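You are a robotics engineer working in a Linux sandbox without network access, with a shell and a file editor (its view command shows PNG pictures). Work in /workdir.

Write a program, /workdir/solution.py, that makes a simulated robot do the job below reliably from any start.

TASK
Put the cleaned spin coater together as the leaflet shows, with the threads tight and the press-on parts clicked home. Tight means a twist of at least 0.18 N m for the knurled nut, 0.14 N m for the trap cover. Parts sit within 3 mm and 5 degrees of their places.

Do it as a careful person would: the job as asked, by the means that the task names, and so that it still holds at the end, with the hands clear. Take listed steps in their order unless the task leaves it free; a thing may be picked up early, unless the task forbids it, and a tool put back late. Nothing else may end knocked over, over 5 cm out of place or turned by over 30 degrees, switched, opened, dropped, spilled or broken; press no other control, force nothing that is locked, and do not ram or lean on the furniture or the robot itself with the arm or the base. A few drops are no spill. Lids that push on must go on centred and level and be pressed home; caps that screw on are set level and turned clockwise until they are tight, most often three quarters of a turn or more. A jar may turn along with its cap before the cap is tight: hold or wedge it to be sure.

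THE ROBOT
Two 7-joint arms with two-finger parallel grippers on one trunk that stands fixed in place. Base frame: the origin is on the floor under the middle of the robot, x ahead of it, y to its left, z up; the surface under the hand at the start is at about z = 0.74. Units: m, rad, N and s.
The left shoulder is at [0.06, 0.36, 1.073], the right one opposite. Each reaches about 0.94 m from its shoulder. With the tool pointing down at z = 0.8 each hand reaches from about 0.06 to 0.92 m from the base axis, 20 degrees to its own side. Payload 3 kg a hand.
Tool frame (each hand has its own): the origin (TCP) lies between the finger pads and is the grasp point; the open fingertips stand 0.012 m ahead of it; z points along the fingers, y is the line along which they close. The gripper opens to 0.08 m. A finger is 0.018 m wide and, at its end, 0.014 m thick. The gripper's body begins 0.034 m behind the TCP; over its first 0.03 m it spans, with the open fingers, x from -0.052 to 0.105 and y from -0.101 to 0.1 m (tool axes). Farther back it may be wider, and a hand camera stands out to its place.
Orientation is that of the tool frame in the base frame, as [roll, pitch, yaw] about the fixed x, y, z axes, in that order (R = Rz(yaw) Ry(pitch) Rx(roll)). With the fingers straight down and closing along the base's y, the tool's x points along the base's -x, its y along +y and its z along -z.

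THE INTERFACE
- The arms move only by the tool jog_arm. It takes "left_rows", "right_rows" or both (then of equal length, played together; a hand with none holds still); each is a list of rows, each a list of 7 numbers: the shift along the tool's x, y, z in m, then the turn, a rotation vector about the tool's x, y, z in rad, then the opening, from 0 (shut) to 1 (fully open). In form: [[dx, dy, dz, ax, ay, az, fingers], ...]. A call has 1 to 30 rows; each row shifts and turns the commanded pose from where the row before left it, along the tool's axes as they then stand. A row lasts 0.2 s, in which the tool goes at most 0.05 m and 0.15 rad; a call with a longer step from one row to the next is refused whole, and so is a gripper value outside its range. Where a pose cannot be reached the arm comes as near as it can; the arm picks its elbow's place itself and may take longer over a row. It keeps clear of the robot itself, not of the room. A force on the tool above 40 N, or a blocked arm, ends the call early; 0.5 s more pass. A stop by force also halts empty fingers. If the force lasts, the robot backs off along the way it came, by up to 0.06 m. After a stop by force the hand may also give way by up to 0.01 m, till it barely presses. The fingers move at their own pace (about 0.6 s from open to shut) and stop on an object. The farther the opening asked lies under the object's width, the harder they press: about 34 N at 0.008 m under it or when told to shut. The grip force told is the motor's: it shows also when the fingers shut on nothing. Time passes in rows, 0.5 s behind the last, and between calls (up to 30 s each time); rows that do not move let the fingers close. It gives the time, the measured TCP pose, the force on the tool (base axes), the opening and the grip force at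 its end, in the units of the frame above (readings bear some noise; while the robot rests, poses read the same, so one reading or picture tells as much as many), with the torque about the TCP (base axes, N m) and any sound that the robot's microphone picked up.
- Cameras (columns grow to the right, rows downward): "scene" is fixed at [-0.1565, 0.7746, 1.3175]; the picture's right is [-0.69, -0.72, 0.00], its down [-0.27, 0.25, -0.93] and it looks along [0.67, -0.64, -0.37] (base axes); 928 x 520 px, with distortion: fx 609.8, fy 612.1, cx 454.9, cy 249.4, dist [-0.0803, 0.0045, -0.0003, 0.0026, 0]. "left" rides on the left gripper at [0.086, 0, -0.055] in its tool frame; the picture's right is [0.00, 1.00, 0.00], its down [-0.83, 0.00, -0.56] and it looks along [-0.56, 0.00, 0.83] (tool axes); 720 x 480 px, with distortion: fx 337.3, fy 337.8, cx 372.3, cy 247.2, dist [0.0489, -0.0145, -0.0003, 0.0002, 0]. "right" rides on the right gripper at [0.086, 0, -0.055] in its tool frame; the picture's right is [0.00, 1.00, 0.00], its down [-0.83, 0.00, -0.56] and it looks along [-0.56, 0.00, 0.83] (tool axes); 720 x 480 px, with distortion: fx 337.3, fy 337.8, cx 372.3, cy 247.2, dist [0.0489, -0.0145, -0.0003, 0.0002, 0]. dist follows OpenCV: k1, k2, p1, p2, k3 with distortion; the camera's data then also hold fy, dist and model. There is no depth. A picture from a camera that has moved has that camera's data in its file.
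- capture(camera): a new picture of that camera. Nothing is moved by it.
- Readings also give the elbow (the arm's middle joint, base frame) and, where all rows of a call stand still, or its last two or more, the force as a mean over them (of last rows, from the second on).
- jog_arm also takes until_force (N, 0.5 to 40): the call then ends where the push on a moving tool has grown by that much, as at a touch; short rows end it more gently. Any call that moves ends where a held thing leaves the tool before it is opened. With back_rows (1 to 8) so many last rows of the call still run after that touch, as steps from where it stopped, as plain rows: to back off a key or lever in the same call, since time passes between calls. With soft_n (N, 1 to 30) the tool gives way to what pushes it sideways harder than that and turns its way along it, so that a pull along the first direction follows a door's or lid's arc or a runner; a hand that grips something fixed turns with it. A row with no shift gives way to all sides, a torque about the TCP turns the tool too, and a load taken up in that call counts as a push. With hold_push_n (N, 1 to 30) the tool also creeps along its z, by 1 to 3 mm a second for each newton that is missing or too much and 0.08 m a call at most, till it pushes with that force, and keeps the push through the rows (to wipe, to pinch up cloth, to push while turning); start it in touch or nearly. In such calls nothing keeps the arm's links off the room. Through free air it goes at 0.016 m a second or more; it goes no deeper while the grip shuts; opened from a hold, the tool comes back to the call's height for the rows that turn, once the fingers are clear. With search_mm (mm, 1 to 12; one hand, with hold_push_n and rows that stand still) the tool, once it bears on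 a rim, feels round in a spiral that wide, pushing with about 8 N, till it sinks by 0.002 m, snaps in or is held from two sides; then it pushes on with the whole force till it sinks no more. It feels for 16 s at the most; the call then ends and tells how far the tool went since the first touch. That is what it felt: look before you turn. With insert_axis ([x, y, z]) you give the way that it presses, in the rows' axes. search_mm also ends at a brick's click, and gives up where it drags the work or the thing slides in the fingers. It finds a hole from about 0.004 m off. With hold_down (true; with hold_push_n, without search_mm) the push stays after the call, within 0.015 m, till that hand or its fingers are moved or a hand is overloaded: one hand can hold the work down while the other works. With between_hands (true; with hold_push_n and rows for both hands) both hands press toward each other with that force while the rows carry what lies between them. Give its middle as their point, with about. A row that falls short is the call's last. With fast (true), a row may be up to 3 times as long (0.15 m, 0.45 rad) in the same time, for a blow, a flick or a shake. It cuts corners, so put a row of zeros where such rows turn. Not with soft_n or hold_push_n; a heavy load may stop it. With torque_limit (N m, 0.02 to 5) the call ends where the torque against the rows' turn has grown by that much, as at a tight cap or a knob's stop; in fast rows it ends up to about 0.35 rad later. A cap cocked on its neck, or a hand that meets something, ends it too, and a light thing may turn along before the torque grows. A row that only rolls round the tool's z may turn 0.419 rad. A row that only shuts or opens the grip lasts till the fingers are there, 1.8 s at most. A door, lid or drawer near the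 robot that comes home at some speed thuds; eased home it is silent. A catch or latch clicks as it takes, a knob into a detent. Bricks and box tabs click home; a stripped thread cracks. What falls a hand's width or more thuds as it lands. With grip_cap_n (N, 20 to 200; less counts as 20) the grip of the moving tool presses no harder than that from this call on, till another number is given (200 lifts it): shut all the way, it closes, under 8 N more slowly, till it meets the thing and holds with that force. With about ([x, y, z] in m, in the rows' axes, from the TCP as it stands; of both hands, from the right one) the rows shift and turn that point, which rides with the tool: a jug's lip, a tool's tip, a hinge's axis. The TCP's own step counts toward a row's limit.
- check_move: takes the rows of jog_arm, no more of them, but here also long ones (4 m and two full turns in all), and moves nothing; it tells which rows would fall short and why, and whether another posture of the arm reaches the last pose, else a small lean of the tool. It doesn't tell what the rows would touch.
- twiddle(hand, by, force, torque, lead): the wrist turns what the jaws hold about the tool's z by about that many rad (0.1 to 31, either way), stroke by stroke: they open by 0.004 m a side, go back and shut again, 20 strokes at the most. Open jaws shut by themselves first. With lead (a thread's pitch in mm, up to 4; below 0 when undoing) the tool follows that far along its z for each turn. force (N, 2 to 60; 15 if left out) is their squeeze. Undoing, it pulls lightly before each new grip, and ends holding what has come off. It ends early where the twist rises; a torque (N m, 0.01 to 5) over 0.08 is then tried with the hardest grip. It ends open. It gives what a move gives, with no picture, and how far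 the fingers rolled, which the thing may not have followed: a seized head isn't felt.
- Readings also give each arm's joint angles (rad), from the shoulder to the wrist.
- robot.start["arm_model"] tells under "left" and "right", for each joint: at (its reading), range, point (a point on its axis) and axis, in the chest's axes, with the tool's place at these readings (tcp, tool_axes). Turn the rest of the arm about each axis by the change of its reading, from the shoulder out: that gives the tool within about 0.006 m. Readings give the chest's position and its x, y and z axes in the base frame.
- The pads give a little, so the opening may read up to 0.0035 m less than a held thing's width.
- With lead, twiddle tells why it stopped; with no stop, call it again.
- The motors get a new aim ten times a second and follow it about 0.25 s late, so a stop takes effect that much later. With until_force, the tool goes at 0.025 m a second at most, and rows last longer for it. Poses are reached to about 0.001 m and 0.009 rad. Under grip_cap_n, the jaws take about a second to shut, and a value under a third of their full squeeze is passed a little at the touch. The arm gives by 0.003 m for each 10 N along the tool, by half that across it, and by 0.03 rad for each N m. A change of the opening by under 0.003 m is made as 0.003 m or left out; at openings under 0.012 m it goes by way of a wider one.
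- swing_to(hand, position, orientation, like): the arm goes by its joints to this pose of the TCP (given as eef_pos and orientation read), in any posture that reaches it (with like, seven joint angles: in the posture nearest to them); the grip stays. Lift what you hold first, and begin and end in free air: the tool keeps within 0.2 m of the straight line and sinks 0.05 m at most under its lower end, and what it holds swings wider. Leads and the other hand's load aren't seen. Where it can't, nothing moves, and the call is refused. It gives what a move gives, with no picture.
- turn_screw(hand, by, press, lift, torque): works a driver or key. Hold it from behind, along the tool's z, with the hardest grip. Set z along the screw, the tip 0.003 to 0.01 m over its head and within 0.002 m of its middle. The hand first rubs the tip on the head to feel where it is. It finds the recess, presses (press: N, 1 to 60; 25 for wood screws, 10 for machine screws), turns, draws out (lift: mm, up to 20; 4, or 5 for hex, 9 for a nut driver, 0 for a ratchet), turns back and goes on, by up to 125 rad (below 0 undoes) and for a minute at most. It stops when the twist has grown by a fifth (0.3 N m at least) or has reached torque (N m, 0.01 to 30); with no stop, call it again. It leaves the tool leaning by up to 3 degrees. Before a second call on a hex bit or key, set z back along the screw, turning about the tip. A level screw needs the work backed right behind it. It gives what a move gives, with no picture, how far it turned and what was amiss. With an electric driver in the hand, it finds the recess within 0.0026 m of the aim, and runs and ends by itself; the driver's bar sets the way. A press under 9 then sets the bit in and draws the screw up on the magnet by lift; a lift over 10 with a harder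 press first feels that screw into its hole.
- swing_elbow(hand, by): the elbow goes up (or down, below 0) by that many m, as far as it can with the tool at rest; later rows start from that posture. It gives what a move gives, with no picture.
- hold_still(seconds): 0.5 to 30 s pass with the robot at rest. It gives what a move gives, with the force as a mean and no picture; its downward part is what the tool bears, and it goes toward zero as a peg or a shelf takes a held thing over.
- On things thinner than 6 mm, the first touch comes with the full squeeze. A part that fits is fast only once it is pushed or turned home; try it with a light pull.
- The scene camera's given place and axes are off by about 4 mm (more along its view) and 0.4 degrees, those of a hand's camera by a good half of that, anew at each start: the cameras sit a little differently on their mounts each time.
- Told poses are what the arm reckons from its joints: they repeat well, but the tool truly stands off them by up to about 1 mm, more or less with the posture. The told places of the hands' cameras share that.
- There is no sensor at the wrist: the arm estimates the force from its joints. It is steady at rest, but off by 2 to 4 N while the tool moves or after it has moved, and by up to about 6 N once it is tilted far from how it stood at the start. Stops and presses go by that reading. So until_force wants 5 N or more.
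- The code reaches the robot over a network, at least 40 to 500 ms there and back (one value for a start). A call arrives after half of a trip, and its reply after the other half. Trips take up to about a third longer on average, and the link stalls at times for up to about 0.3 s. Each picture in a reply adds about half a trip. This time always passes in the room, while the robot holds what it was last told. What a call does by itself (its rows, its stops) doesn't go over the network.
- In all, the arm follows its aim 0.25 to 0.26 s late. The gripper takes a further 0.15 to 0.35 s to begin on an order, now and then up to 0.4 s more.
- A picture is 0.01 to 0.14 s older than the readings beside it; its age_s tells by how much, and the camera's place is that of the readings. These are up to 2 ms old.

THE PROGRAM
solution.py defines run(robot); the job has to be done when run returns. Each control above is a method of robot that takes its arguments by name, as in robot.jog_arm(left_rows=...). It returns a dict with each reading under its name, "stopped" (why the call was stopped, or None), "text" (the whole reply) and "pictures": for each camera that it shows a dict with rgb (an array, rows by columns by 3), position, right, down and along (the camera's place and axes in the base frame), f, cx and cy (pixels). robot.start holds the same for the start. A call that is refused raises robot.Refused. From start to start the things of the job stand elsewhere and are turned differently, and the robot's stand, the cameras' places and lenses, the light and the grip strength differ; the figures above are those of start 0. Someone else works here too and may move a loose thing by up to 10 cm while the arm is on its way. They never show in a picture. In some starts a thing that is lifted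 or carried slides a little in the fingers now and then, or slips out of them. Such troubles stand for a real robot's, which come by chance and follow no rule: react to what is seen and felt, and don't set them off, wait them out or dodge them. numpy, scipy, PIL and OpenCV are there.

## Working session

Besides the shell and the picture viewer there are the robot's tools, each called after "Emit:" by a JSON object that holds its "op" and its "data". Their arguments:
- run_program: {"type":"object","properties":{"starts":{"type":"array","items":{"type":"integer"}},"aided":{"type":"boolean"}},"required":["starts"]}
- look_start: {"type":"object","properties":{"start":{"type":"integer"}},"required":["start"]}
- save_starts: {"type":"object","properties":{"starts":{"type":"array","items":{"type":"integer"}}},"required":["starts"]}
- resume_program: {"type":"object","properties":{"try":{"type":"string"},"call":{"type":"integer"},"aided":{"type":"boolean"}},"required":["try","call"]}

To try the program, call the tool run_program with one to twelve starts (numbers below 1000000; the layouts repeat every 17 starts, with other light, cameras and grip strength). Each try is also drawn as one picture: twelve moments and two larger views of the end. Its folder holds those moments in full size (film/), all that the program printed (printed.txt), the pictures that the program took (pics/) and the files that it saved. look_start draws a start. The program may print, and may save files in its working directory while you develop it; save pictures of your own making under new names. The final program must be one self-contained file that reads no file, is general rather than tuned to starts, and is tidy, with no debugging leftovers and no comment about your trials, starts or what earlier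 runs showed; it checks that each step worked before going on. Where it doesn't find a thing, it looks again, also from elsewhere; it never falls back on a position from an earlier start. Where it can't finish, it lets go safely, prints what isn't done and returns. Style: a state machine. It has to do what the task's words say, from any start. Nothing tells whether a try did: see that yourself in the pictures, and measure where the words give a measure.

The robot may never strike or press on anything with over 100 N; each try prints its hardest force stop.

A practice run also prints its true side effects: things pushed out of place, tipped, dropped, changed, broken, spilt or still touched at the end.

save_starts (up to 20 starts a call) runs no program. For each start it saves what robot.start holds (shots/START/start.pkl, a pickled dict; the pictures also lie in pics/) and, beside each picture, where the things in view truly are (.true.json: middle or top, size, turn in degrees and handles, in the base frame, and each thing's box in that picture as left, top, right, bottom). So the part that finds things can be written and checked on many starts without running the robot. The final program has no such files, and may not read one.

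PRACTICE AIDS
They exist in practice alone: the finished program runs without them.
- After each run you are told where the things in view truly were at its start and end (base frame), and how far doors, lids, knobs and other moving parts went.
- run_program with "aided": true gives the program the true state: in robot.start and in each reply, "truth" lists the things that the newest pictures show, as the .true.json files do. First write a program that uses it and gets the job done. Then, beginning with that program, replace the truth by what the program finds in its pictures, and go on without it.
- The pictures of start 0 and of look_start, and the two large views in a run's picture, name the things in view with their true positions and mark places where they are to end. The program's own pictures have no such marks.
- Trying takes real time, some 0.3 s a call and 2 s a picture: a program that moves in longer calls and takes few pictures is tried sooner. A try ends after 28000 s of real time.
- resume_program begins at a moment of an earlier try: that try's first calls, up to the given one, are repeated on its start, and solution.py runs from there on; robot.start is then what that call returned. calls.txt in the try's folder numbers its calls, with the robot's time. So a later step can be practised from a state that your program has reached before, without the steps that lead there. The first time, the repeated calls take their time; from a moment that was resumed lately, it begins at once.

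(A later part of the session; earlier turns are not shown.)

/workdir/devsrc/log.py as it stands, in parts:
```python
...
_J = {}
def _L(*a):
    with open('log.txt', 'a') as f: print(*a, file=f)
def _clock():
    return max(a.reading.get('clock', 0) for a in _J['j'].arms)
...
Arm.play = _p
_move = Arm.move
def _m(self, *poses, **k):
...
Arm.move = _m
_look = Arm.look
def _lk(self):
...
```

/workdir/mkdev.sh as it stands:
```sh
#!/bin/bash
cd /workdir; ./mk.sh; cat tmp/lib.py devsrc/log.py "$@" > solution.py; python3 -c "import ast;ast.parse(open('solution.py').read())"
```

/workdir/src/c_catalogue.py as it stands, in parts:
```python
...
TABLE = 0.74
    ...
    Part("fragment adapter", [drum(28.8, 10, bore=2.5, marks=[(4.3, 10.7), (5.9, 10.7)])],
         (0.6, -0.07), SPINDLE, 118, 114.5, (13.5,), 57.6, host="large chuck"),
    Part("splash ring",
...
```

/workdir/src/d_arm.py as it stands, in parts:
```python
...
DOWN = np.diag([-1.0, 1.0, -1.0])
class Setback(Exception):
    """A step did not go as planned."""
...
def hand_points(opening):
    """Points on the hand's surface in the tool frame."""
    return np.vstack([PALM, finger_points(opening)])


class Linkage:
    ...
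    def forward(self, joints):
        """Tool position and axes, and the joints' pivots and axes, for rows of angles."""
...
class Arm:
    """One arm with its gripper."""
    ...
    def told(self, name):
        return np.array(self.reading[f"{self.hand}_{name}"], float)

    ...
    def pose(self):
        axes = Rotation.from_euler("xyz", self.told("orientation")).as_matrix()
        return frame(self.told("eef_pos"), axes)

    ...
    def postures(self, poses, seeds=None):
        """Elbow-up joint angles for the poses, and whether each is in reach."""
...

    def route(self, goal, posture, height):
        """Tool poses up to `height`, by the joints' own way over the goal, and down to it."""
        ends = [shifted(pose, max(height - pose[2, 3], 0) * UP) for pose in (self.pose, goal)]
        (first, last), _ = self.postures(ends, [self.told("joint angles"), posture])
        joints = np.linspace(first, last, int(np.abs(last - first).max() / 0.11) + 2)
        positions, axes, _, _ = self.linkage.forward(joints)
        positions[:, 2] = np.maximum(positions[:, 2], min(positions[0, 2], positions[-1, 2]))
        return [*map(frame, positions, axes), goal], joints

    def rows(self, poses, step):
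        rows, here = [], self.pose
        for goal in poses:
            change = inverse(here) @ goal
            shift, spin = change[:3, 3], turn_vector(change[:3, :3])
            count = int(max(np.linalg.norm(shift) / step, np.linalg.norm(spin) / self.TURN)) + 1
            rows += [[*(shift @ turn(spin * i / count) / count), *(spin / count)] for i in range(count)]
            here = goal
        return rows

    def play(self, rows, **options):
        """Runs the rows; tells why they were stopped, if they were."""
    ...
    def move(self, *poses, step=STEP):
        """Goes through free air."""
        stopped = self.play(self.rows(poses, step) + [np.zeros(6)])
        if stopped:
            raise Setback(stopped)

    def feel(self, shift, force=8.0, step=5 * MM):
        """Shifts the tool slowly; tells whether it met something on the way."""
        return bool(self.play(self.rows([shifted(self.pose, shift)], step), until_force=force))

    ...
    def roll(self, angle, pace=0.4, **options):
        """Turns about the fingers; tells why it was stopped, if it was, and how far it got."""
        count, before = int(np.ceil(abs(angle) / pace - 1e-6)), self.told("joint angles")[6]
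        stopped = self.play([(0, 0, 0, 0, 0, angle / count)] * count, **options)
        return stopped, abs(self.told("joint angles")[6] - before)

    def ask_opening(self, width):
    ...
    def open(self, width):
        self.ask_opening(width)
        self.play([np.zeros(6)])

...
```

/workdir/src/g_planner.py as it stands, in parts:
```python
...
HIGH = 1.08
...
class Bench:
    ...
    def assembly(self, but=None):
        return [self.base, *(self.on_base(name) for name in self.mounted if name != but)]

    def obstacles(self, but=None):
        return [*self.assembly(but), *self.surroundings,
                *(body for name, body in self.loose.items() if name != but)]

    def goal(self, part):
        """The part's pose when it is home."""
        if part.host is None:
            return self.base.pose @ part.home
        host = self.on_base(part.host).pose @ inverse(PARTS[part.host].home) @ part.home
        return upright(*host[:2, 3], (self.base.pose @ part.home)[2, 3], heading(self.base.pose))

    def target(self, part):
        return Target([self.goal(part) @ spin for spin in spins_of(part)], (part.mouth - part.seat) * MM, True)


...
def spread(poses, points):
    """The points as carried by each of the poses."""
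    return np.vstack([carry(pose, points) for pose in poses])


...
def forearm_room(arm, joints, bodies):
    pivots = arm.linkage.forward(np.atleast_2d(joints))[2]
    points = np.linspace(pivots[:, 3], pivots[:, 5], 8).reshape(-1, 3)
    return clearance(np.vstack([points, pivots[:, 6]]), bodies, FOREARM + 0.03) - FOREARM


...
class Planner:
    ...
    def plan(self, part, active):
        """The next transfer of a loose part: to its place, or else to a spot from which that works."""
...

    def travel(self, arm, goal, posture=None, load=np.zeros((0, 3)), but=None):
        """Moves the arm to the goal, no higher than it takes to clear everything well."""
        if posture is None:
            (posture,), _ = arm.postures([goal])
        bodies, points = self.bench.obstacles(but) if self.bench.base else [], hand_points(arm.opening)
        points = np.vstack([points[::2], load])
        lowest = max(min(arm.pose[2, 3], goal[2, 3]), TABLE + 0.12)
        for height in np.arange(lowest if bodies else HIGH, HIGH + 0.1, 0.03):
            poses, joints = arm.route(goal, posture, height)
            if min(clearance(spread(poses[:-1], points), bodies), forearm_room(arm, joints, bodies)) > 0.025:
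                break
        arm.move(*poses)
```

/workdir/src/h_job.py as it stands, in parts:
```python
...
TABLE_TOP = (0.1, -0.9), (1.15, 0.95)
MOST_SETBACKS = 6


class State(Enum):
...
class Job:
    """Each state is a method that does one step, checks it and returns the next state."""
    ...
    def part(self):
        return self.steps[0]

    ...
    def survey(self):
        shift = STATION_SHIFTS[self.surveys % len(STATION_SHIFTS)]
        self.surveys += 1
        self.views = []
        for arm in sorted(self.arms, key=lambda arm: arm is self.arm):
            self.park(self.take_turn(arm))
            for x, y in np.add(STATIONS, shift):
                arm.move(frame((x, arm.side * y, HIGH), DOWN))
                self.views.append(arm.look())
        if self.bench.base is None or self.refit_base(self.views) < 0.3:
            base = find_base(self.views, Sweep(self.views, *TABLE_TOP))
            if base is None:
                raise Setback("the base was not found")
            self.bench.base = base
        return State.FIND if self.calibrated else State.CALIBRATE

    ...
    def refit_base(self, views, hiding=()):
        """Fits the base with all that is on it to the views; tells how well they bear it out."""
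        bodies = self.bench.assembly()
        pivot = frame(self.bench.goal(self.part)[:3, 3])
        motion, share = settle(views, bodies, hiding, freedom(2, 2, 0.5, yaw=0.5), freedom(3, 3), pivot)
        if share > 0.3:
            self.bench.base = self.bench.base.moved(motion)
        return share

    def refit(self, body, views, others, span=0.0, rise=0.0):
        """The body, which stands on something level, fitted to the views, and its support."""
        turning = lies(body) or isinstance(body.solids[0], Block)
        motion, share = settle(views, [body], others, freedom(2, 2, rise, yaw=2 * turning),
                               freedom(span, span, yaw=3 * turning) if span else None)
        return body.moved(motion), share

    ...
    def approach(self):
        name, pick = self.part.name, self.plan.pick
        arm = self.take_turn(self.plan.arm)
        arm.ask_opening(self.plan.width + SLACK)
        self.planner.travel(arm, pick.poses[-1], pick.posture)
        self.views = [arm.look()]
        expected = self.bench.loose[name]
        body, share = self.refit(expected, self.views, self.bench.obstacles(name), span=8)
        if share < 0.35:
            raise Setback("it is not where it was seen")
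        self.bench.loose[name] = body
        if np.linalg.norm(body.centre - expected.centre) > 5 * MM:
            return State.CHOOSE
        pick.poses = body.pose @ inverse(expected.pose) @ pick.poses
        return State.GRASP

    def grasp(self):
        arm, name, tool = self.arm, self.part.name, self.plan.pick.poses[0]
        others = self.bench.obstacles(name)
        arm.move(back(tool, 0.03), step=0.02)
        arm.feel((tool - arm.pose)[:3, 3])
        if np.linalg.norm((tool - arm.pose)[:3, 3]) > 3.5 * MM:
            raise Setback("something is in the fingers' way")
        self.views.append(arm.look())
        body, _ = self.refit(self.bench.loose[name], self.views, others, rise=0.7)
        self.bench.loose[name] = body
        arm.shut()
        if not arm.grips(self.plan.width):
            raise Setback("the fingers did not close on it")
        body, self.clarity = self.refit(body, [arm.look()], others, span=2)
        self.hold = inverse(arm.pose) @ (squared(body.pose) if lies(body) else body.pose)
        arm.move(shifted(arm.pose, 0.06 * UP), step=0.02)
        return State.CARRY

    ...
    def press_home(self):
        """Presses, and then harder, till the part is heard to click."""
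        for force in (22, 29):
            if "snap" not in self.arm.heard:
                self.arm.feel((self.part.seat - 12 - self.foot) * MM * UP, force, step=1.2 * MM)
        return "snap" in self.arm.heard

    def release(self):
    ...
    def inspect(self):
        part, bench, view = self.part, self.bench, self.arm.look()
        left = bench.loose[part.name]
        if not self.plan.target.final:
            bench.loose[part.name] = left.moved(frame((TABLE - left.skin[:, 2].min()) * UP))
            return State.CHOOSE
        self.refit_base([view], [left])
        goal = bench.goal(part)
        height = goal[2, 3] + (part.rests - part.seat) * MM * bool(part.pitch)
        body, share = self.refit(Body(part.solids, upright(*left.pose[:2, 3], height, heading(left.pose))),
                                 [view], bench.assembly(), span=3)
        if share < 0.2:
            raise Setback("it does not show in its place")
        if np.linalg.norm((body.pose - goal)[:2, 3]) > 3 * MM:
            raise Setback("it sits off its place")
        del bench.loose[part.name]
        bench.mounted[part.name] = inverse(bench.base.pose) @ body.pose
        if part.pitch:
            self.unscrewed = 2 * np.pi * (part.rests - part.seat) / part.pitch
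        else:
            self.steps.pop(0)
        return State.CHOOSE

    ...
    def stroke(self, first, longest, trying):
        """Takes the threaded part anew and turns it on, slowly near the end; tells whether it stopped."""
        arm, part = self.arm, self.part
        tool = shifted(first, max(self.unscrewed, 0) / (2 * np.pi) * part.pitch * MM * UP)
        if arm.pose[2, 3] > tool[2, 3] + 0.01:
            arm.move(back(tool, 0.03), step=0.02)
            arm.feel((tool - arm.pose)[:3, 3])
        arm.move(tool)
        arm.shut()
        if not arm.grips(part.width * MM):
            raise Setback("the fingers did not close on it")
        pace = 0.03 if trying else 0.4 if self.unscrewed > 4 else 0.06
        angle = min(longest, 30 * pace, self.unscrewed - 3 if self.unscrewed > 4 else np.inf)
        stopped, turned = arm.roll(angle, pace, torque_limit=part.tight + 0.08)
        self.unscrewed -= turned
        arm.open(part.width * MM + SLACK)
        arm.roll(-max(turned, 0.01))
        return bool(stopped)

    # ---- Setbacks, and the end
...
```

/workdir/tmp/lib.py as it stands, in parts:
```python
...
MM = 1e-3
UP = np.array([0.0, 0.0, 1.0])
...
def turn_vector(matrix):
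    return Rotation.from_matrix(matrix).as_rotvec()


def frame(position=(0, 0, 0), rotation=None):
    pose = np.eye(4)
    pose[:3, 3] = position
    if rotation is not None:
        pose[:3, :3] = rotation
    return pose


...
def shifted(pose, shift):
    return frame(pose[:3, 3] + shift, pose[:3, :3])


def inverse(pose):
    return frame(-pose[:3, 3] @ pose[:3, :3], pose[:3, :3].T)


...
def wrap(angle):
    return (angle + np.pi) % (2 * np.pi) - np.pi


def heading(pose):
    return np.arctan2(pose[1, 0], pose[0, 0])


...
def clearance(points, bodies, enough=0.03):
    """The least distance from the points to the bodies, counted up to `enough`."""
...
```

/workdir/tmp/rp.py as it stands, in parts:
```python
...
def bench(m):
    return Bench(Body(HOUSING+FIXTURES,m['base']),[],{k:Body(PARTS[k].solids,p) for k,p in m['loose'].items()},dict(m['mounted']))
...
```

```bash
cd /workdir; python3 - <<'EOF'
s=open('src/d_arm.py').read()
old=s[s.index("    def route(self"):s.index("    def rows(self")]
s=s.replace(old,'')
s=s.replace('''        stopped = self.play(self.rows(poses, step) + [np.zeros(6)])
        if stopped:
            raise Setback(stopped)
''','''        self.check(self.play(self.rows(poses, step) + [np.zeros(6)]), poses[-1])

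    def swing(self, goal, posture):
        """Goes through free air by the joints' own way."""
        self.reading = self.robot.swing_to(
            hand=self.hand, position=goal[:3, 3].tolist(), like=posture.tolist(),
            orientation=Rotation.from_matrix(goal[:3, :3]).as_euler("xyz").tolist())
        self.check(self.reading["stopped"], goal)

    def check(self, stopped, goal):
        miss = inverse(goal) @ self.pose
        if stopped:
            raise Setback(stopped)
        if np.linalg.norm(miss[:3, 3]) > 8 * MM or np.linalg.norm(turn_vector(miss[:3, :3])) > 0.05:
            raise Setback("the arm fell short")
''')
s=s.replace('''        count, before = int(np.ceil(abs(angle) / pace - 1e-6)), self.told("joint angles")[6]
        stopped = self.play([(0, 0, 0, 0, 0, angle / count)] * count, **options)
        return stopped, abs(self.told("joint angles")[6] - before)
''','''        count, before = int(np.ceil(abs(angle) / pace - 1e-6)), self.pose
        stopped = self.play([(0, 0, 0, 0, 0, angle / count)] * count, **options)
        return stopped, angle / 2 + wrap(heading(inverse(before) @ self.pose) - angle / 2)
''')
open('src/d_arm.py','w').write(s)

s=open('src/g_planner.py').read()
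old=s[s.index("    def travel(self"):]
s=s.replace(old,'''    def travel(self, arm, goal, posture=None, load=np.zeros((0, 3)), but=None):
        """Raises the tool no more than it takes to clear everything, swings over, and comes down."""
        if posture is None:
            (posture,), _ = arm.postures([goal])
        bodies = self.bench.obstacles(but) if self.bench.base else []
        points, routes = np.vstack([hand_points(arm.opening)[::2], load]), []
        lowest = min(arm.pose[2, 3], goal[2, 3]) if bodies else HIGH
        for height in np.arange(lowest, HIGH + 0.13, 0.03):
            ends = [shifted(pose, max(height - pose[2, 3], 0) * UP) for pose in (arm.pose, goal)]
            (first, last), (_, reached) = arm.postures(ends, [arm.told("joint angles"), posture])
            joints = np.linspace(first, last, int(np.abs(last - first).max() / 0.05) + 2)
            swept = spread(map(frame, *arm.linkage.forward(joints)[:2]), points)
            room = min(clearance(swept, bodies), forearm_room(arm, joints, bodies), swept[:, 2].min() - TABLE)
            if reached:
                routes.append((room, ends, last))
                if room > 0.025:
                    break
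        room, (raised, above), last = max(routes, key=lambda route: route[0], default=(0, (goal, goal), 0))
        if room < 5 * MM:
            raise Setback("there is no free way for the arm")
        if raised[2, 3] > arm.pose[2, 3] + MM:
            arm.move(raised)
        arm.swing(above, last)
        arm.move(goal, step=0.03)
''')
open('src/g_planner.py','w').write(s)

s=open('src/c_catalogue.py').read()
s=s.replace("SPINDLE, 118, 114.5,","SPINDLE, 118, 111.6,")
open('src/c_catalogue.py','w').write(s)

s=open('src/h_job.py').read()
s=s.replace('''                arm.move(frame((x, arm.side * y, HIGH), DOWN))
''','''                self.planner.travel(arm, frame((x, arm.side * y, HIGH), DOWN))
''')
s=s.replace('''        bodies = self.bench.assembly()
        pivot''','''        self.bench.base.pose[2, 3] = TABLE
        bodies = self.bench.assembly()
        pivot''')
s=s.replace("MOST_SETBACKS = 6\n","MOST_SETBACKS = 6\nSEEN = 0.38   # the support from which on a thing counts as seen\n")
s=s.replace("< 0.3:","< SEEN:").replace("> 0.3:","> SEEN:").replace("share < 0.35","share < SEEN").replace("share < 0.2:","share < SEEN:")
s=s.replace('''        body, _ = self.refit(self.bench.loose[name], self.views, others, rise=0.7)
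''','''        body, share = self.refit(self.bench.loose[name], self.views, others, rise=0.7)
        if share < SEEN:
            raise Setback("it does not lie between the fingers")
''')
s=s.replace('''        return "snap" in self.arm.heard
''','''        return "snap" in self.arm.heard and self.foot < self.part.seat + 2
''')
s=s.replace('''        if share < SEEN:
            raise Setback("it does not show in its place")''','''        if share < SEEN or "thud" in self.arm.heard:
            raise Setback("it does not show in its place")''')
s=s.replace("torque_limit=part.tight + 0.08)","torque_limit=0.4 if pace > 0.1 else part.tight + 0.1)")
s=s.replace("        return bool(stopped)\n","        return bool(stopped) and (not trying or turned < 0.3)\n")
open('src/h_job.py','w').write(s)

s=open('devsrc/log.py').read()
old=s[s.index("_move = Arm.move"):s.index("_look = Arm.look")]
s=s.replace(old,'''_check = Arm.check
def _c(self, stopped, goal):
    e = np.linalg.norm((self.pose - goal)[:3, 3]); a = np.linalg.norm(turn_vector(self.pose[:3, :3].T @ goal[:3, :3]))
    if e > .003 or a > .02: _L('    MOVE ERR %.1f mm %.0f mrad' % (e * 1e3, a * 1e3), _sys._getframe(1).f_code.co_name, self.told('joint angles'), self.reading['text'][:400].replace('\\n', ' ') if e > .008 else '')
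    _check(self, stopped, goal)
Arm.check = _c
_swing = Arm.swing
def _sw(self, goal, posture):
    t = _clock(); q = self.told('joint angles'); _J['calls'] = _J.get('calls', 0) + 1
    try: _swing(self, goal, posture)
    finally:
        d = np.abs(self.told('joint angles') - posture).max()
        if d > .15 or _J.get('calls', 0) < 12 or self.reading.get('heard'): _L('    swing dt %.1f dq %.1f off %.2f' % (_clock() - t, np.abs(q - posture).max(), d), q, self.told('joint angles'), posture, self.reading.get('heard') or '')
Arm.swing = _sw
_rel = Job.release
def _r(self):
    if self.plan.target.final and not self.part.clicks and not self.part.pitch and _PRESS: self.arm.feel(-.011 * UP, 20, step=1.5 * MM)
    return _rel(self)
Job.release = _r
_PRESS = True
''')
open('devsrc/log.py','w').write(s)
EOF
./mkdev.sh; python3 -c "import solution"
```

```text
(no output)
```

Emit:
{"op": "run_program", "data": {"starts": [8,13]}}

```text
start 8: the program ran to its end; ended at 823 s after 501 calls; force stops 0; side effects: none; picture: runs/015_start8/film.png
truly, at the start (base frame, m): coater base middle [0.561, 0.037, 0.842], turned -180.0 degrees; catch bowl middle [0.611, 0.234, 0.761], turned -103.0 degrees; spindle guard middle [0.654, -0.213, 0.746], turned 152.0 degrees; fragment adapter middle [0.568, -0.413, 0.745], turned -104.0 degrees; splash ring middle [0.892, 0.186, 0.759], turned 9.0 degrees; coater lid middle [0.558, 0.482, 0.753], turned 107.0 degrees; post sleeve middle [0.756, -0.503, 0.769], turned 87.0 degrees; dispense arm middle [0.824, 0.423, 0.748], turned -3.0 degrees; syringe filter middle [0.759, 0.167, 0.762], turned -22.0 degrees; bronze element middle [0.506, -0.259, 0.752], turned 98.0 degrees; waste jar middle [0.645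, -0.537, 0.765], turned -25.0 degrees; medium chuck middle [0.503, -0.152, 0.751], turned -174.0 degrees; small chuck middle [0.54, -0.337, 0.751], turned -135.0 degrees; large chuck middle [0.806, -0.109, 0.751], turned -155.0 degrees; resist syringe middle [0.795, -0.424, 0.751], turned 41.0 degrees; trap cover middle [0.711, -0.096, 0.761], turned 159.0 degrees
truly, at the end (base frame, m): coater base middle [0.561, 0.037, 0.842], turned -180.0 degrees; catch bowl middle [0.62, 0.037, 0.824], turned -122.0 degrees; spindle guard middle [0.62, 0.038, 0.821], turned 172.0 degrees; fragment adapter middle [0.62, 0.037, 0.857], turned -63.0 degrees; splash ring middle [0.892, 0.186, 0.759], turned 9.0 degrees; coater lid middle [0.558, 0.482, 0.753], turned 107.0 degrees; post sleeve middle [0.756, -0.503, 0.769], turned 87.0 degrees; dispense arm middle [0.824, 0.423, 0.748], turned -3.0 degrees; syringe filter middle [0.759, 0.167, 0.762], turned -22.0 degrees; bronze element middle [0.506, -0.259, 0.752], turned 98.0 degrees; waste jar middle [0.645, -0.537, 0.765], turned -25.0 degrees; medium chuck middle [0.503, -0.152, 0.751], turned -174.0 degrees; small chuck middle [0.54, -0.337, 0.751], turned -135.0 degrees; large chuck middle [0.619, 0.038, 0.847], turned -135.0 degrees; knurled nut middle [0.361, -0.3, 0.748], turned 53.0 degrees; resist syringe middle [0.795, -0.424, 0.751], turned 41.0 degrees
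fragment adapter, release: the arm fell short
fragment adapter, choose: it was not found
fragment adapter, choose: it was not found
fragment adapter, choose: it was not found
fragment adapter, choose: there is no way to take it
fragment adapter, choose: it was not found
Not done: fragment adapter, splash ring, lid, speed knob, waste jar, bronze element, vent cap, trap cover, small chuck, medium chuck, post sleeve, dispense arm, knurled nut, syringe filter, resist syringe, syringe head.

start 13: the program ran to its end; ended at 1292 s after 837 calls; force stops 0; side effects: none; picture: runs/015_start13/film.png
truly, at the start (base frame, m): coater base middle [0.424, -0.096, 0.842], turned -177.0 degrees; catch bowl middle [0.449, 0.126, 0.761], turned -108.0 degrees; spindle guard middle [0.572, -0.464, 0.746], turned 157.0 degrees; fragment adapter middle [0.805, -0.023, 0.745], turned -14.0 degrees; splash ring middle [0.765, 0.14, 0.759], turned -118.0 degrees; coater lid middle [0.421, 0.314, 0.753], turned -30.0 degrees; post sleeve middle [0.583, -0.538, 0.769], turned 85.0 degrees; dispense arm middle [0.667, 0.414, 0.748], turned -65.0 degrees; syringe filter middle [0.73, -0.012, 0.762], turned 66.0 degrees; bronze element middle [0.651, -0.337, 0.752], turned 163.0 degrees; waste jar middle [0.759, -0.545, 0.765], turned 45.0 degrees; medium chuck middle [0.506, -0.341, 0.751], turned 119.0 degrees; small chuck middle [0.466, -0.424, 0.751], turned 173.0 degrees; large chuck middle [0.662, -0.2, 0.751], turned -111.0 degrees; knurled nut middle [0.41, -0.429, 0.748], turned -112.0 degrees; resist syringe middle [0.571, -0.59, 0.751], turned -13.0 degrees
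truly, at the end (base frame, m): coater base middle [0.424, -0.096, 0.842], turned -177.0 degrees; catch bowl middle [0.482, -0.094, 0.824], turned -125.0 degrees; splash ring middle [0.482, -0.095, 0.857], turned -143.0 degrees; coater lid middle [0.482, -0.095, 0.884], turned -67.0 degrees; post sleeve middle [0.377, -0.098, 0.882], turned 147.0 degrees; dispense arm middle [0.429, -0.097, 0.919], turned -179.0 degrees; syringe filter middle [0.481, -0.097, 0.923], turned 16.0 degrees; waste jar middle [0.313, -0.089, 0.828], turned 57.0 degrees; medium chuck middle [0.38, -0.161, 0.814], turned -138.0 degrees; small chuck middle [0.374, -0.039, 0.814], turned -54.0 degrees; knurled nut middle [0.377, -0.098, 0.935], turned -71.0 degrees; resist syringe middle [0.481, -0.097, 0.974], turned -102.0 degrees; syringe head middle [0.481, -0.097, 1.014], turned 10.0 degrees; trap cover middle [0.317, -0.159, 0.824], turned -52.0 degrees; vent cap middle [0.313, -0.089, 0.853], turned 10.0 degrees; speed knob middle [0.311, -0.036, 0.814], turned 113.0 degrees
resist syringe, approach: it is not where it was seen
The spin coater is put together.
```

```bash
cd /workdir; cat > tmp/lg.sh <<'EOF'
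#!/bin/bash
# lg.sh RUN pattern [after] : compact log view
sed 's/deg \[[-0. ]*\]//; s/(\(left\|right\) hand)//; s/; the c.*$//; s/until_force/uf/; s/torque_limit/tl/; s/the torque grew by the amount asked/TQ/; s/  */ /g' runs/$1/log.txt | grep -E -B${4:-0} -A${3:-0} "$2" | cut -c1-${W:-170}
EOF
chmod +x tmp/lg.sh; W=600 tmp/lg.sh 015_start8 "MOVE ERR|swing" | head -20; tmp/lg.sh 015_start8 "CARRY fragment" 12; echo; tmp/lg.sh 015_start13 "MOVE ERR|swing|'uf': 2[029]|search|'tl'|SETB|mounted"
```

```text
 swing dt 2.2 dq 0.8 off 0.00 [ 0.1 -0.3 0.1 2.4 0. 1.1 0.1] [-0.7 -0.6 0. 2.6 0. 1.1 -0.7] [-0.7 -0.6 0. 2.6 -0. 1.1 -0.7] 
 swing dt 2.5 dq 1.0 off 0.01 [ 0.3 -0.2 0.1 2.3 0. 1.1 0.3] [-0.7 -0.6 0. 2.6 0. 1.1 -0.7] [-0.7 -0.6 -0. 2.6 -0. 1.1 -0.7] 
 swing dt 1.0 dq 0.0 off 0.01 [-0.7 -0.6 0. 2.6 0. 1.1 -0.7] [-0.7 -0.6 0. 2.6 0. 1.1 -0.7] [-0.7 -0.6 -0. 2.6 -0. 1.1 -0.7] 
--
 MOVE ERR 10.4 mm 9 mrad move [ 0.6 0.6 0. 1.7 -0. 0.9 -0.4] clock: 308.2 left_eef_pos: [0.3403, 0.58, 1.0798] left_orientation: [3.14, -0.002, -3.136] left_ft_force: [0.5, 0.0, 1.0] left_torque: [0.08, 0.15, 0.06] left_opening: 0.0799 left_gripper_force: 0.0 left_joint angles: [-0.668, -0.609, 0.003, 2.63, 0.0, 1.121, -0.661] left_elbow: [-0.0289, 0.2901, 1.379] right_eef_pos: [0.6177, 0.0358, 0.8988] right_orientation: [3.136, 0.0, -2.089] right_ft_force:
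CARRY fragment adapter t=291 call=177 pic=46
 fit has_slid d [ 0. 0.3 -0.3] sup 0.73 n 161
 fit refit_base d [-0.3 -0.3 0. ] sup 0.75 n 1105
 fit refit d [-0. 0. 0.] sup 0.90 n 487
 room 7.0 q [ 0.6 0.6 0. 1.5 -0. 1. -0.4] planned [ 0.6 0.7 0. 1.5 -0. 1. -0.4]
INSERT fragment adapter t=296 call=180 pic=47
 play {'uf': 8.0} 4 foot 111.5 off [ 0.3 -0.3] F [2.1 1.9 1.5] Mz 0.12 op 56.5 row 4 : TOUCH; the 
RELEASE fragment adapter t=303 call=184 pic=47
 play {'uf': 20} 8 foot 111.0 off [0.7 0.3] F [-2.1 -2.9 17.7] Mz 0.00 op 56.5 
 MOVE ERR 10.4 mm 9 mrad move [ 0.6 0.6 0. 1.7 -0. 0.9 -0.4] clock: 308.2 left_eef_pos: [0.3403, 0.58, 1.0798] left_orientation: [3.14, -0.002, -3.136] left_ft_force: [0.
 !!SETBACK the arm fell short
RECOVER fragment adapter t=308 call=187 pic=47
SURVEY fragment adapter t=310 call=188 pic=47

 swing dt 2.5 dq 0.5 off 0.00 [-0.1 -0.3 -0. 2.4 -0. 1.1 -0.1] [-0.7 -0.6 0. 2.6 0. 1.1 -0.7] [-0.7 -0.6 0. 2.6 -0. 1.1 -0.7] 
 swing dt 2.8 dq 1.4 off 0.01 [ 0.6 -0.3 0.2 2.3 0. 1.1 0.7] [-0.7 -0.6 0. 2.6 0. 1.1 -0.7] [-0.7 -0.6 0. 2.6 0. 1.1 -0.7] 
 swing dt 0.9 dq 0.0 off 0.01 [-0.7 -0.6 0. 2.6 0. 1.1 -0.7] [-0.7 -0.6 0. 2.6 0. 1.1 -0.7] [-0.7 -0.6 0. 2.6 0. 1.1 -0.7] 
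 swing dt 2.2 dq 0.5 off 0.02 [-0.7 -0.6 0. 2.6 0. 1.1 -0.7] [-0.5 -0.1 0. 2.2 0. 1.1 -0.4] [-0.4 -0.1 0. 2.2 0. 1.1 -0.4] 
--
 play {'uf': 20} 8 foot 63.3 off [ 0.3 -0. ] F [-0.2 0.1 1.5] Mz 0.11 op 42.5 row 8 : TOUCH
--
 mounted catch bowl [ 0.2 0.7 -0. ] 
--
 play {'uf': 20} 8 foot 75.0 off [ 0.7 -0.2] F [-0.7 -0.7 0.2] Mz -0.01 op 51.0 row 7 : TOUCH; the 
--
 mounted spindle guard [-0.6 0. -0. ] 
--
 play {'uf': 22} 12 foot 96.0 off [ 0. -0.2] F [0.5 0.6 1. ] Mz -0.05 op 48.6 snap row 9 : TOUCH; the 
--
 mounted large chuck [-0.5 -0.1 -0. ] 
--
 play {'uf': 20} 8 foot 111.4 off [0.2 0.9] F [0.7 0.1 2.3] Mz -0.12 op 56.1 row 7 : TOUCH; the 
--
 mounted fragment adapter [-0.4 0.3 -0. ] 
--
 play {'uf': 20} 8 foot 98.3 off [0.6 0.3] F [0. 0. 0.1] Mz 0.10 op 3.4 row 8 : TOUCH
--
 mounted splash ring [-0. 1.4 -0. ] 
--
 play {'uf': 20} 8 foot 131.0 off [ 0. -0.2] F [-0.5 0. 0.1] Mz 0.05 op 28.2 row 8 : TOUCH
--
 mounted lid [-0. 2.1 -0. ] 
--
 mounted speed knob [-0.1 -0.5 0. ] 
--
 play {'uf': 20} 8 foot 62.2 off [-0. -0.2] F [-0.3 0.3 4.3] Mz -0.06 op 38.8 row 6 : TOUCH; the 
--
 mounted waste jar [ 0.2 -0.1 -0. ] 
--
 play {'uf': 20} 8 foot 70.0 off [1. 0.4] F [ 0.9 -0.8 1.8] Mz 0.04 op 16.7 row 7 : TOUCH; the 
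--
 mounted bronze element [-0. 0.5 -0. ] 
--
 play {'uf': 22} 11 foot 103.8 off [-0.2 -1. ] F [ 0.5 -1.1 2.8] Mz 0.11 op 34.7 snap row 11 : TOUCH; the 
--
 mounted vent cap [ 0.1 -0.8 -0. ] 
--
 mounted trap cover [ 0.4 -0.2 4.5] 
--
 play {'tl': 0.4} 2 F [-0.3 2.4 0.6] Mz 0.15 op 36.0 18.8
 play {'tl': 0.4} 2 F [-2.1 3.4 0.3] Mz -0.01 op 36.0 18.2
 play {'tl': 0.4} 2 F [0.6 3.7 0.7] Mz 0.08 op 36.0 17.5
 play {'tl': 0.4} 2 F [-0.8 3.9 1.3] Mz 0.06 op 35.7 16.9
 play {'tl': 0.4} 2 F [-0.6 3.5 -0.2] Mz 0.07 op 35.7 16.2
 play {'tl': 0.4} 2 F [-1.3 2.4 1.6] Mz 0.11 op 35.7 15.6
 play {'tl': 0.4} 2 F [-1.9 6.3 1.6] Mz -0.03 op 35.4 14.9
 play {'tl': 0.4} 2 F [-1.7 4.7 2.1] Mz 0.08 op 35.4 14.3
 play {'tl': 0.4} 2 F [-4.1 4.4 2. ] Mz 0.06 op 35.4 13.6
 play {'tl': 0.4} 2 F [-1.1 4.1 1.2] Mz 0.04 op 35.4 12.9
 play {'tl': 0.4} 2 F [0. 3. 1.9] Mz 0.13 op 35.4 12.3
 play {'tl': 0.4} 2 F [-2.3 5. 3.5] Mz 0.18 op 35.7 11.6
 play {'tl': 0.4} 2 F [-0.2 1.8 1.8] Mz 0.11 op 35.7 11.0
 play {'tl': 0.4} 2 F [-2.3 4. 0.8] Mz 0.09 op 36.0 10.3
 play {'tl': 0.4} 2 F [0. 5. 0.] Mz 0.07 op 36.0 9.6
 play {'tl': 0.4} 2 F [-5. 4.6 1.9] Mz 0.08 op 36.0 9.0
 play {'tl': 0.4} 2 F [-5.3 8.5 2.1] Mz 0.11 op 36.0 8.3
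 play {'tl': 0.4} 2 F [-4.4 3. 1.5] Mz 0.02 op 36.4 7.7
 play {'tl': 0.4} 2 F [-4.8 1.6 0.9] Mz -0.02 op 36.4 7.0
 play {'tl': 0.4} 2 F [-1.7 4.7 1.5] Mz -0.04 op 36.0 6.4
 play {'tl': 0.4} 2 F [-1.6 5.5 1.9] Mz -0.06 op 36.0 5.7
 play {'tl': 0.4} 2 F [-3.5 5.7 -0.2] Mz -0.04 op 36.0 5.1
 play {'tl': 0.4} 2 F [-0.7 2.9 1.4] Mz 0.00 op 36.0 4.4
 play {'tl': 0.24000000000000002} 11 F [-1.9 3.8 1.2] Mz -0.01 op 36.0 3.8
 play {'tl': 0.24000000000000002} 11 F [-0.9 -0.5 -0.7] Mz 0.02 op 35.7 row 11 : TQ
 play {'tl': 0.24000000000000002} 22 F [-1.5 3.5 0. ] Mz 0.15 op 35.7 2.5
 play {'tl': 0.24000000000000002} 11 F [-0.9 6.8 2.5] Mz -0.07 op 35.7 1.8
 play {'tl': 0.24000000000000002} 11 F [-0.3 0.8 0.5] Mz -0.02 op 35.7 row 4 : TQ
 play {'tl': 0.24000000000000002} 22 F [-0.2 0.7 0.7] Mz 0.23 op 35.7 row 11 : TQ
 play {'tl': 0.24000000000000002} 11 F [-1.7 3.6 -0.4] Mz 0.24 op 36.0 0.6
 play {'tl': 0.24000000000000002} 11 F [-0.8 -0.5 1.4] Mz -0.12 op 36.0 row 6 : TQ
 play {'tl': 0.24000000000000002} 22 F [-1.2 -0.2 0.9] Mz 0.00 op 35.4 row 3 : TQ
--
 play {'uf': 20} 8 foot 62.7 off [0.6 1.4] F [-0.7 0.6 -0.2] Mz -0.09 op 13.9 row 7 : TOUCH; the 
--
 mounted small chuck [-0.1 -0.1 -0. ] 
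--
 play {'uf': 20} 8 foot 63.5 off [ 0.7 -0.1] F [ 0.5 -0.9 -0.4] Mz 0.03 op 30.3 row 7 : TOUCH
--
 mounted medium chuck [-0.2 0.4 -0. ] 
--
 play {'uf': 20} 8 foot 113.3 off [1. 0.8] F [-0.6 -2.8 2.2] Mz -0.05 op 24.1 row 7 : TOUCH; the 
--
 mounted post sleeve [-0.3 -0.4 -0. ] 
--
 play {'hold_push_n': 10, 'search_mm': 4} 10 foot 171.0 off [1.2 0.6] F [-1.8 -1.1 -1.9] Mz 0.09 op 27.5 row 10 : it sank and bears again, or is held from two sides
--
 play {'uf': 20} 8 foot 171.0 off [1.3 0.3] F [-1.4 0.3 0.6] Mz 0.01 op 27.5 row 8 : TOUCH
--
 mounted dispense arm [-0.3 -0.1 -0. ] -0.5
--
 mounted knurled nut [0.1 0.3 7.5] 
--
 play {'tl': 0.4} 12 F [4.2 2.9 0.9] Mz -0.05 op 25.5 37.7
 play {'tl': 0.4} 12 F [5.3 0.5 1.3] Mz -0.04 op 25.8 33.0
 play {'tl': 0.4} 12 F [4.1 2.9 1.9] Mz -0.14 op 25.2 28.3
 play {'tl': 0.4} 12 F [4.2 1.8 0.4] Mz -0.10 op 26.2 23.5
 play {'tl': 0.4} 12 F [0.6 3.8 0.7] Mz -0.15 op 25.2 18.8
 play {'tl': 0.4} 12 F [4.4 0.9 1.6] Mz -0.14 op 26.2 14.1
 play {'tl': 0.4} 12 F [3.8 0.3 1.4] Mz -0.10 op 25.2 9.4
 play {'tl': 0.4} 5 F [-3. 7. 1.1] Mz -0.12 op 26.2 4.7
 play {'tl': 0.28} 30 F [ 1.3 6.4 -0.1] Mz -0.20 op 25.2 3.0
 play {'tl': 0.28} 30 F [-2.2 -1.4 3.1] Mz -0.03 op 25.2 row 23 : TQ
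 play {'tl': 0.28} 30 F [ 0.3 -0.5 1.4] Mz -0.24 op 25.2 row 4 : TQ
--
 play {'hold_push_n': 10, 'search_mm': 4} 10 foot 159.2 off [ 1.1 -1.8] F [ 1.8 -1.2 10.1] Mz -0.03 op 28.6 
--
 play {'uf': 20} 8 foot 159.0 off [ 0.5 -1.7] F [1.2 0.2 3.3] Mz -0.02 op 28.6 row 6 : TOUCH; the 
--
 mounted syringe filter [-0.5 3.8 -0. ] 
--
 !!SETBACK it is not where it was seen
--
 play {'uf': 22} 12 foot 197.3 off [-0.2 -0.4] F [3.2 1.7 6.4] Mz 0.35 op 20.4 snap row 10 : TOUCH; the 
--
 mounted resist syringe [ 1.5 3. -0. ] 
--
 play {'uf': 22} 15 foot 263.3 off [1.1 0.6] F [-0.1 0.1 2.9] Mz -0.13 op 27.9 snap row 15 : TOUCH; the 
--
 mounted syringe head [ 0.5 3.4 -0. ] 
```

```bash
cd /workdir; grep -A75 "^CARRY dispense" runs/015_start13/log.txt | grep -v "torque_limit\|^APPROACH\|^GRASP\|room\|plan " | sed 's/  */ /g; s/; the c.*//' | cut -c1-140; grep -B1 -A9 "^CARRY speed" runs/015_start13/log.txt | sed 's/  */ /g; s/; the c.*//' | cut -c1-140
```

```text
CARRY dispense arm t=905 call=605 pic=103
 fit has_slid d [ 0. 0.3 -0.7] deg [-0. 0. -0.] sup 0.62 n 119
 fit refit_base d [-1. 0.9 -0.2] deg [0. 0. 0.1] sup 0.70 n 278
INSERT dispense arm t=910 call=609 pic=104
 play {'until_force': 8.0} 5 foot 186.4 off [0.2 0.2] F [ 0.4 0.8 -1.7] Mz 0.05 op 27.5 row 3 (left hand): TOUCH
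 play {'hold_push_n': 10, 'search_mm': 4} 10 foot 171.0 off [1.2 0.6] F [-1.8 -1.1 -1.9] Mz 0.09 op 27.5 row 10 (left hand): it sank and bea
 play {'until_force': 8.0} 2 foot 171.0 off [1.2 0.6] F [-2.2 0.2 -1.6] Mz 0.07 op 27.5 row 2 (left hand): TOUCH
RELEASE dispense arm t=922 call=615 pic=104
 play {'until_force': 20} 8 foot 171.0 off [1.3 0.3] F [-1.4 0.3 0.6] Mz 0.01 op 27.5 row 8 (left hand): TOUCH
INSPECT dispense arm t=927 call=618 pic=104
 fit refit_base d [ 0.3 -0.1 -0.1] deg [ 0. 0. -0.] sup 0.74 n 831
 fit refit d [-0.7 -0.6 0. ] deg [ 0. 0. -0.4] sup 0.56 n 147
 mounted dispense arm [-0.3 -0.1 -0. ] -0.5
CHOOSE knurled nut t=927 call=619 pic=105
 fit refit d [-0.6 0.1 0. ] deg [0. 0. 0.] sup 0.66 n 117
 play {'until_force': 8.0} 6 F [0.9 0.3 1.4] Mz -0.06 op 36.7 
 fit refit d [-0.1 0.1 0.1] deg [0. 0. 0.] sup 0.60 n 240
 fit refit d [ 0.4 -0.4 0. ] deg [0. 0. 0.] sup 0.47 n 79
 hold [-0.4 -0.7 15.9] op 25.8 gf 40.0
CARRY knurled nut t=946 call=632 pic=108
 fit has_slid d [ 0. 0.2 -0.1] deg [ 0. 0. -0.] sup 0.58 n 79
 fit refit_base d [ 0.8 -1. 0. ] deg [ 0. 0. -0.1] sup 0.69 n 1747
INSERT knurled nut t=950 call=635 pic=109
 play {'until_force': 8.0} 4 foot 194.6 off [0.5 0.1] F [ 2.9 -0.3 -0.1] Mz -0.16 op 25.8 row 4 (right hand): TOUCH; the 
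RELEASE knurled nut t=955 call=639 pic=109
INSPECT knurled nut t=958 call=641 pic=109
 fit refit_base d [-0.1 -0.1 -0.1] deg [ 0. 0. -0.1] sup 0.67 n 1711
 fit refit d [-0.7 -0.5 0. ] deg [0. 0. 0.] sup 0.70 n 115
 mounted knurled nut [0.1 0.3 7.5] 
CHOOSE knurled nut t=958 call=642 pic=110
SCREW knurled nut t=958 call=642 pic=110
 fit refit_base d [-0.1 0.2 0. ] deg [0. 0. 0.1] sup 0.66 n 1373
 play {'until_force': 8.0} 6 F [-0.1 -0.4 1.8] Mz -0.11 op 37.1 
CHOOSE syringe filter t=1080 call=703 pic=111
 fit refit d [-0. 0.1 0. ] deg [0. 0. 0.] sup 0.77 n 176
 play {'until_force': 8.0} 6 F [ 0.1 -0.4 1.3] Mz -0.13 op 40.5 
 fit refit d [ 0. -0.1 0.2] deg [0. 0. 0.] sup 0.66 n 355
 fit refit d [-0. 0.1 0. ] deg [0. 0. 0.] sup 0.56 n 138
 hold [ 0.7 -0.2 37.3] op 28.6 gf 40.1
CARRY syringe filter t=1093 call=712 pic=114
 fit has_slid d [ 0. -0.4 -0.1] deg [0. 0. 0.] sup 0.50 n 139
 fit refit_base d [-0.1 -0.4 -0.1] deg [ 0. 0. -0.2] sup 0.82 n 399
 fit refit d [-0.1 -0.1 0. ] deg [ 0. 0. -0.3] sup 0.74 n 104
INSERT syringe filter t=1097 call=715 pic=115
 play {'until_force': 8.0} 8 foot 164.2 off [0. 0.2] F [ 0.5 -1.5 -2.6] Mz -0.01 op 28.6 row 8 (right hand): TOUCH; the 
 play {'hold_push_n': 10, 'search_mm': 4} 10 foot 159.2 off [ 1.1 -1.8] F [ 1.8 -1.2 10.1] Mz -0.03 op 28.6 
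 play {'until_force': 8.0} 1 foot 158.7 off [ 1.2 -1.5] F [ 0.1 -2.1 15.8] Mz 0.04 op 28.6 
RELEASE syringe filter t=1122 call=721 pic=115
 play {'until_force': 20} 8 foot 159.0 off [ 0.5 -1.7] F [1.2 0.2 3.3] Mz -0.02 op 28.6 row 6 (right hand): TOUCH; the 
INSPECT syringe filter t=1127 call=724 pic=115
 fit refit_base d [-0.1 -0.1 -0.1] deg [0. 0. 0.2] sup 0.73 n 370
 fit refit d [-0.2 -1.1 0. ] deg [0. 0. 0.] sup 0.77 n 156
 mounted syringe filter [-0.5 3.8 -0. ] 
CHOOSE resist syringe t=1127 call=725 pic=116
 hold [ 0.4 -0.3 15.9] op 22.8 gf 40.4
CARRY speed knob t=374 call=242 pic=61
 fit has_slid d [-0. 0.1 -0. ] deg [0. 0. 0.] sup 0.61 n 41
 fit refit_base d [ 1.1 -0.8 0. ] deg [ 0. 0. -0.2] sup 0.66 n 810
 room 7.0 q [ 0.9 -0. 0. 2.7 0. 0.5 -0.4] planned [ 0.9 -0. 0. 2.7 -0. 0.5 -0.3]
INSERT speed knob t=380 call=246 pic=62
 play {'until_force': 8.0} 5 foot 65.0 off [0.3 0.2] F [ 2. -2.2 -0.6] Mz 0.07 op 22.8 snap row 5 (right hand): TOUCH; the 
RELEASE speed knob t=386 call=250 pic=62
INSPECT speed knob t=390 call=252 pic=62
 fit refit_base d [ 0.1 0. -0.2] deg [0. 0. 0.] sup 0.62 n 652
 fit refit d [-0.1 0.3 0. ] deg [0. 0. 0.] sup 0.73 n 92
```

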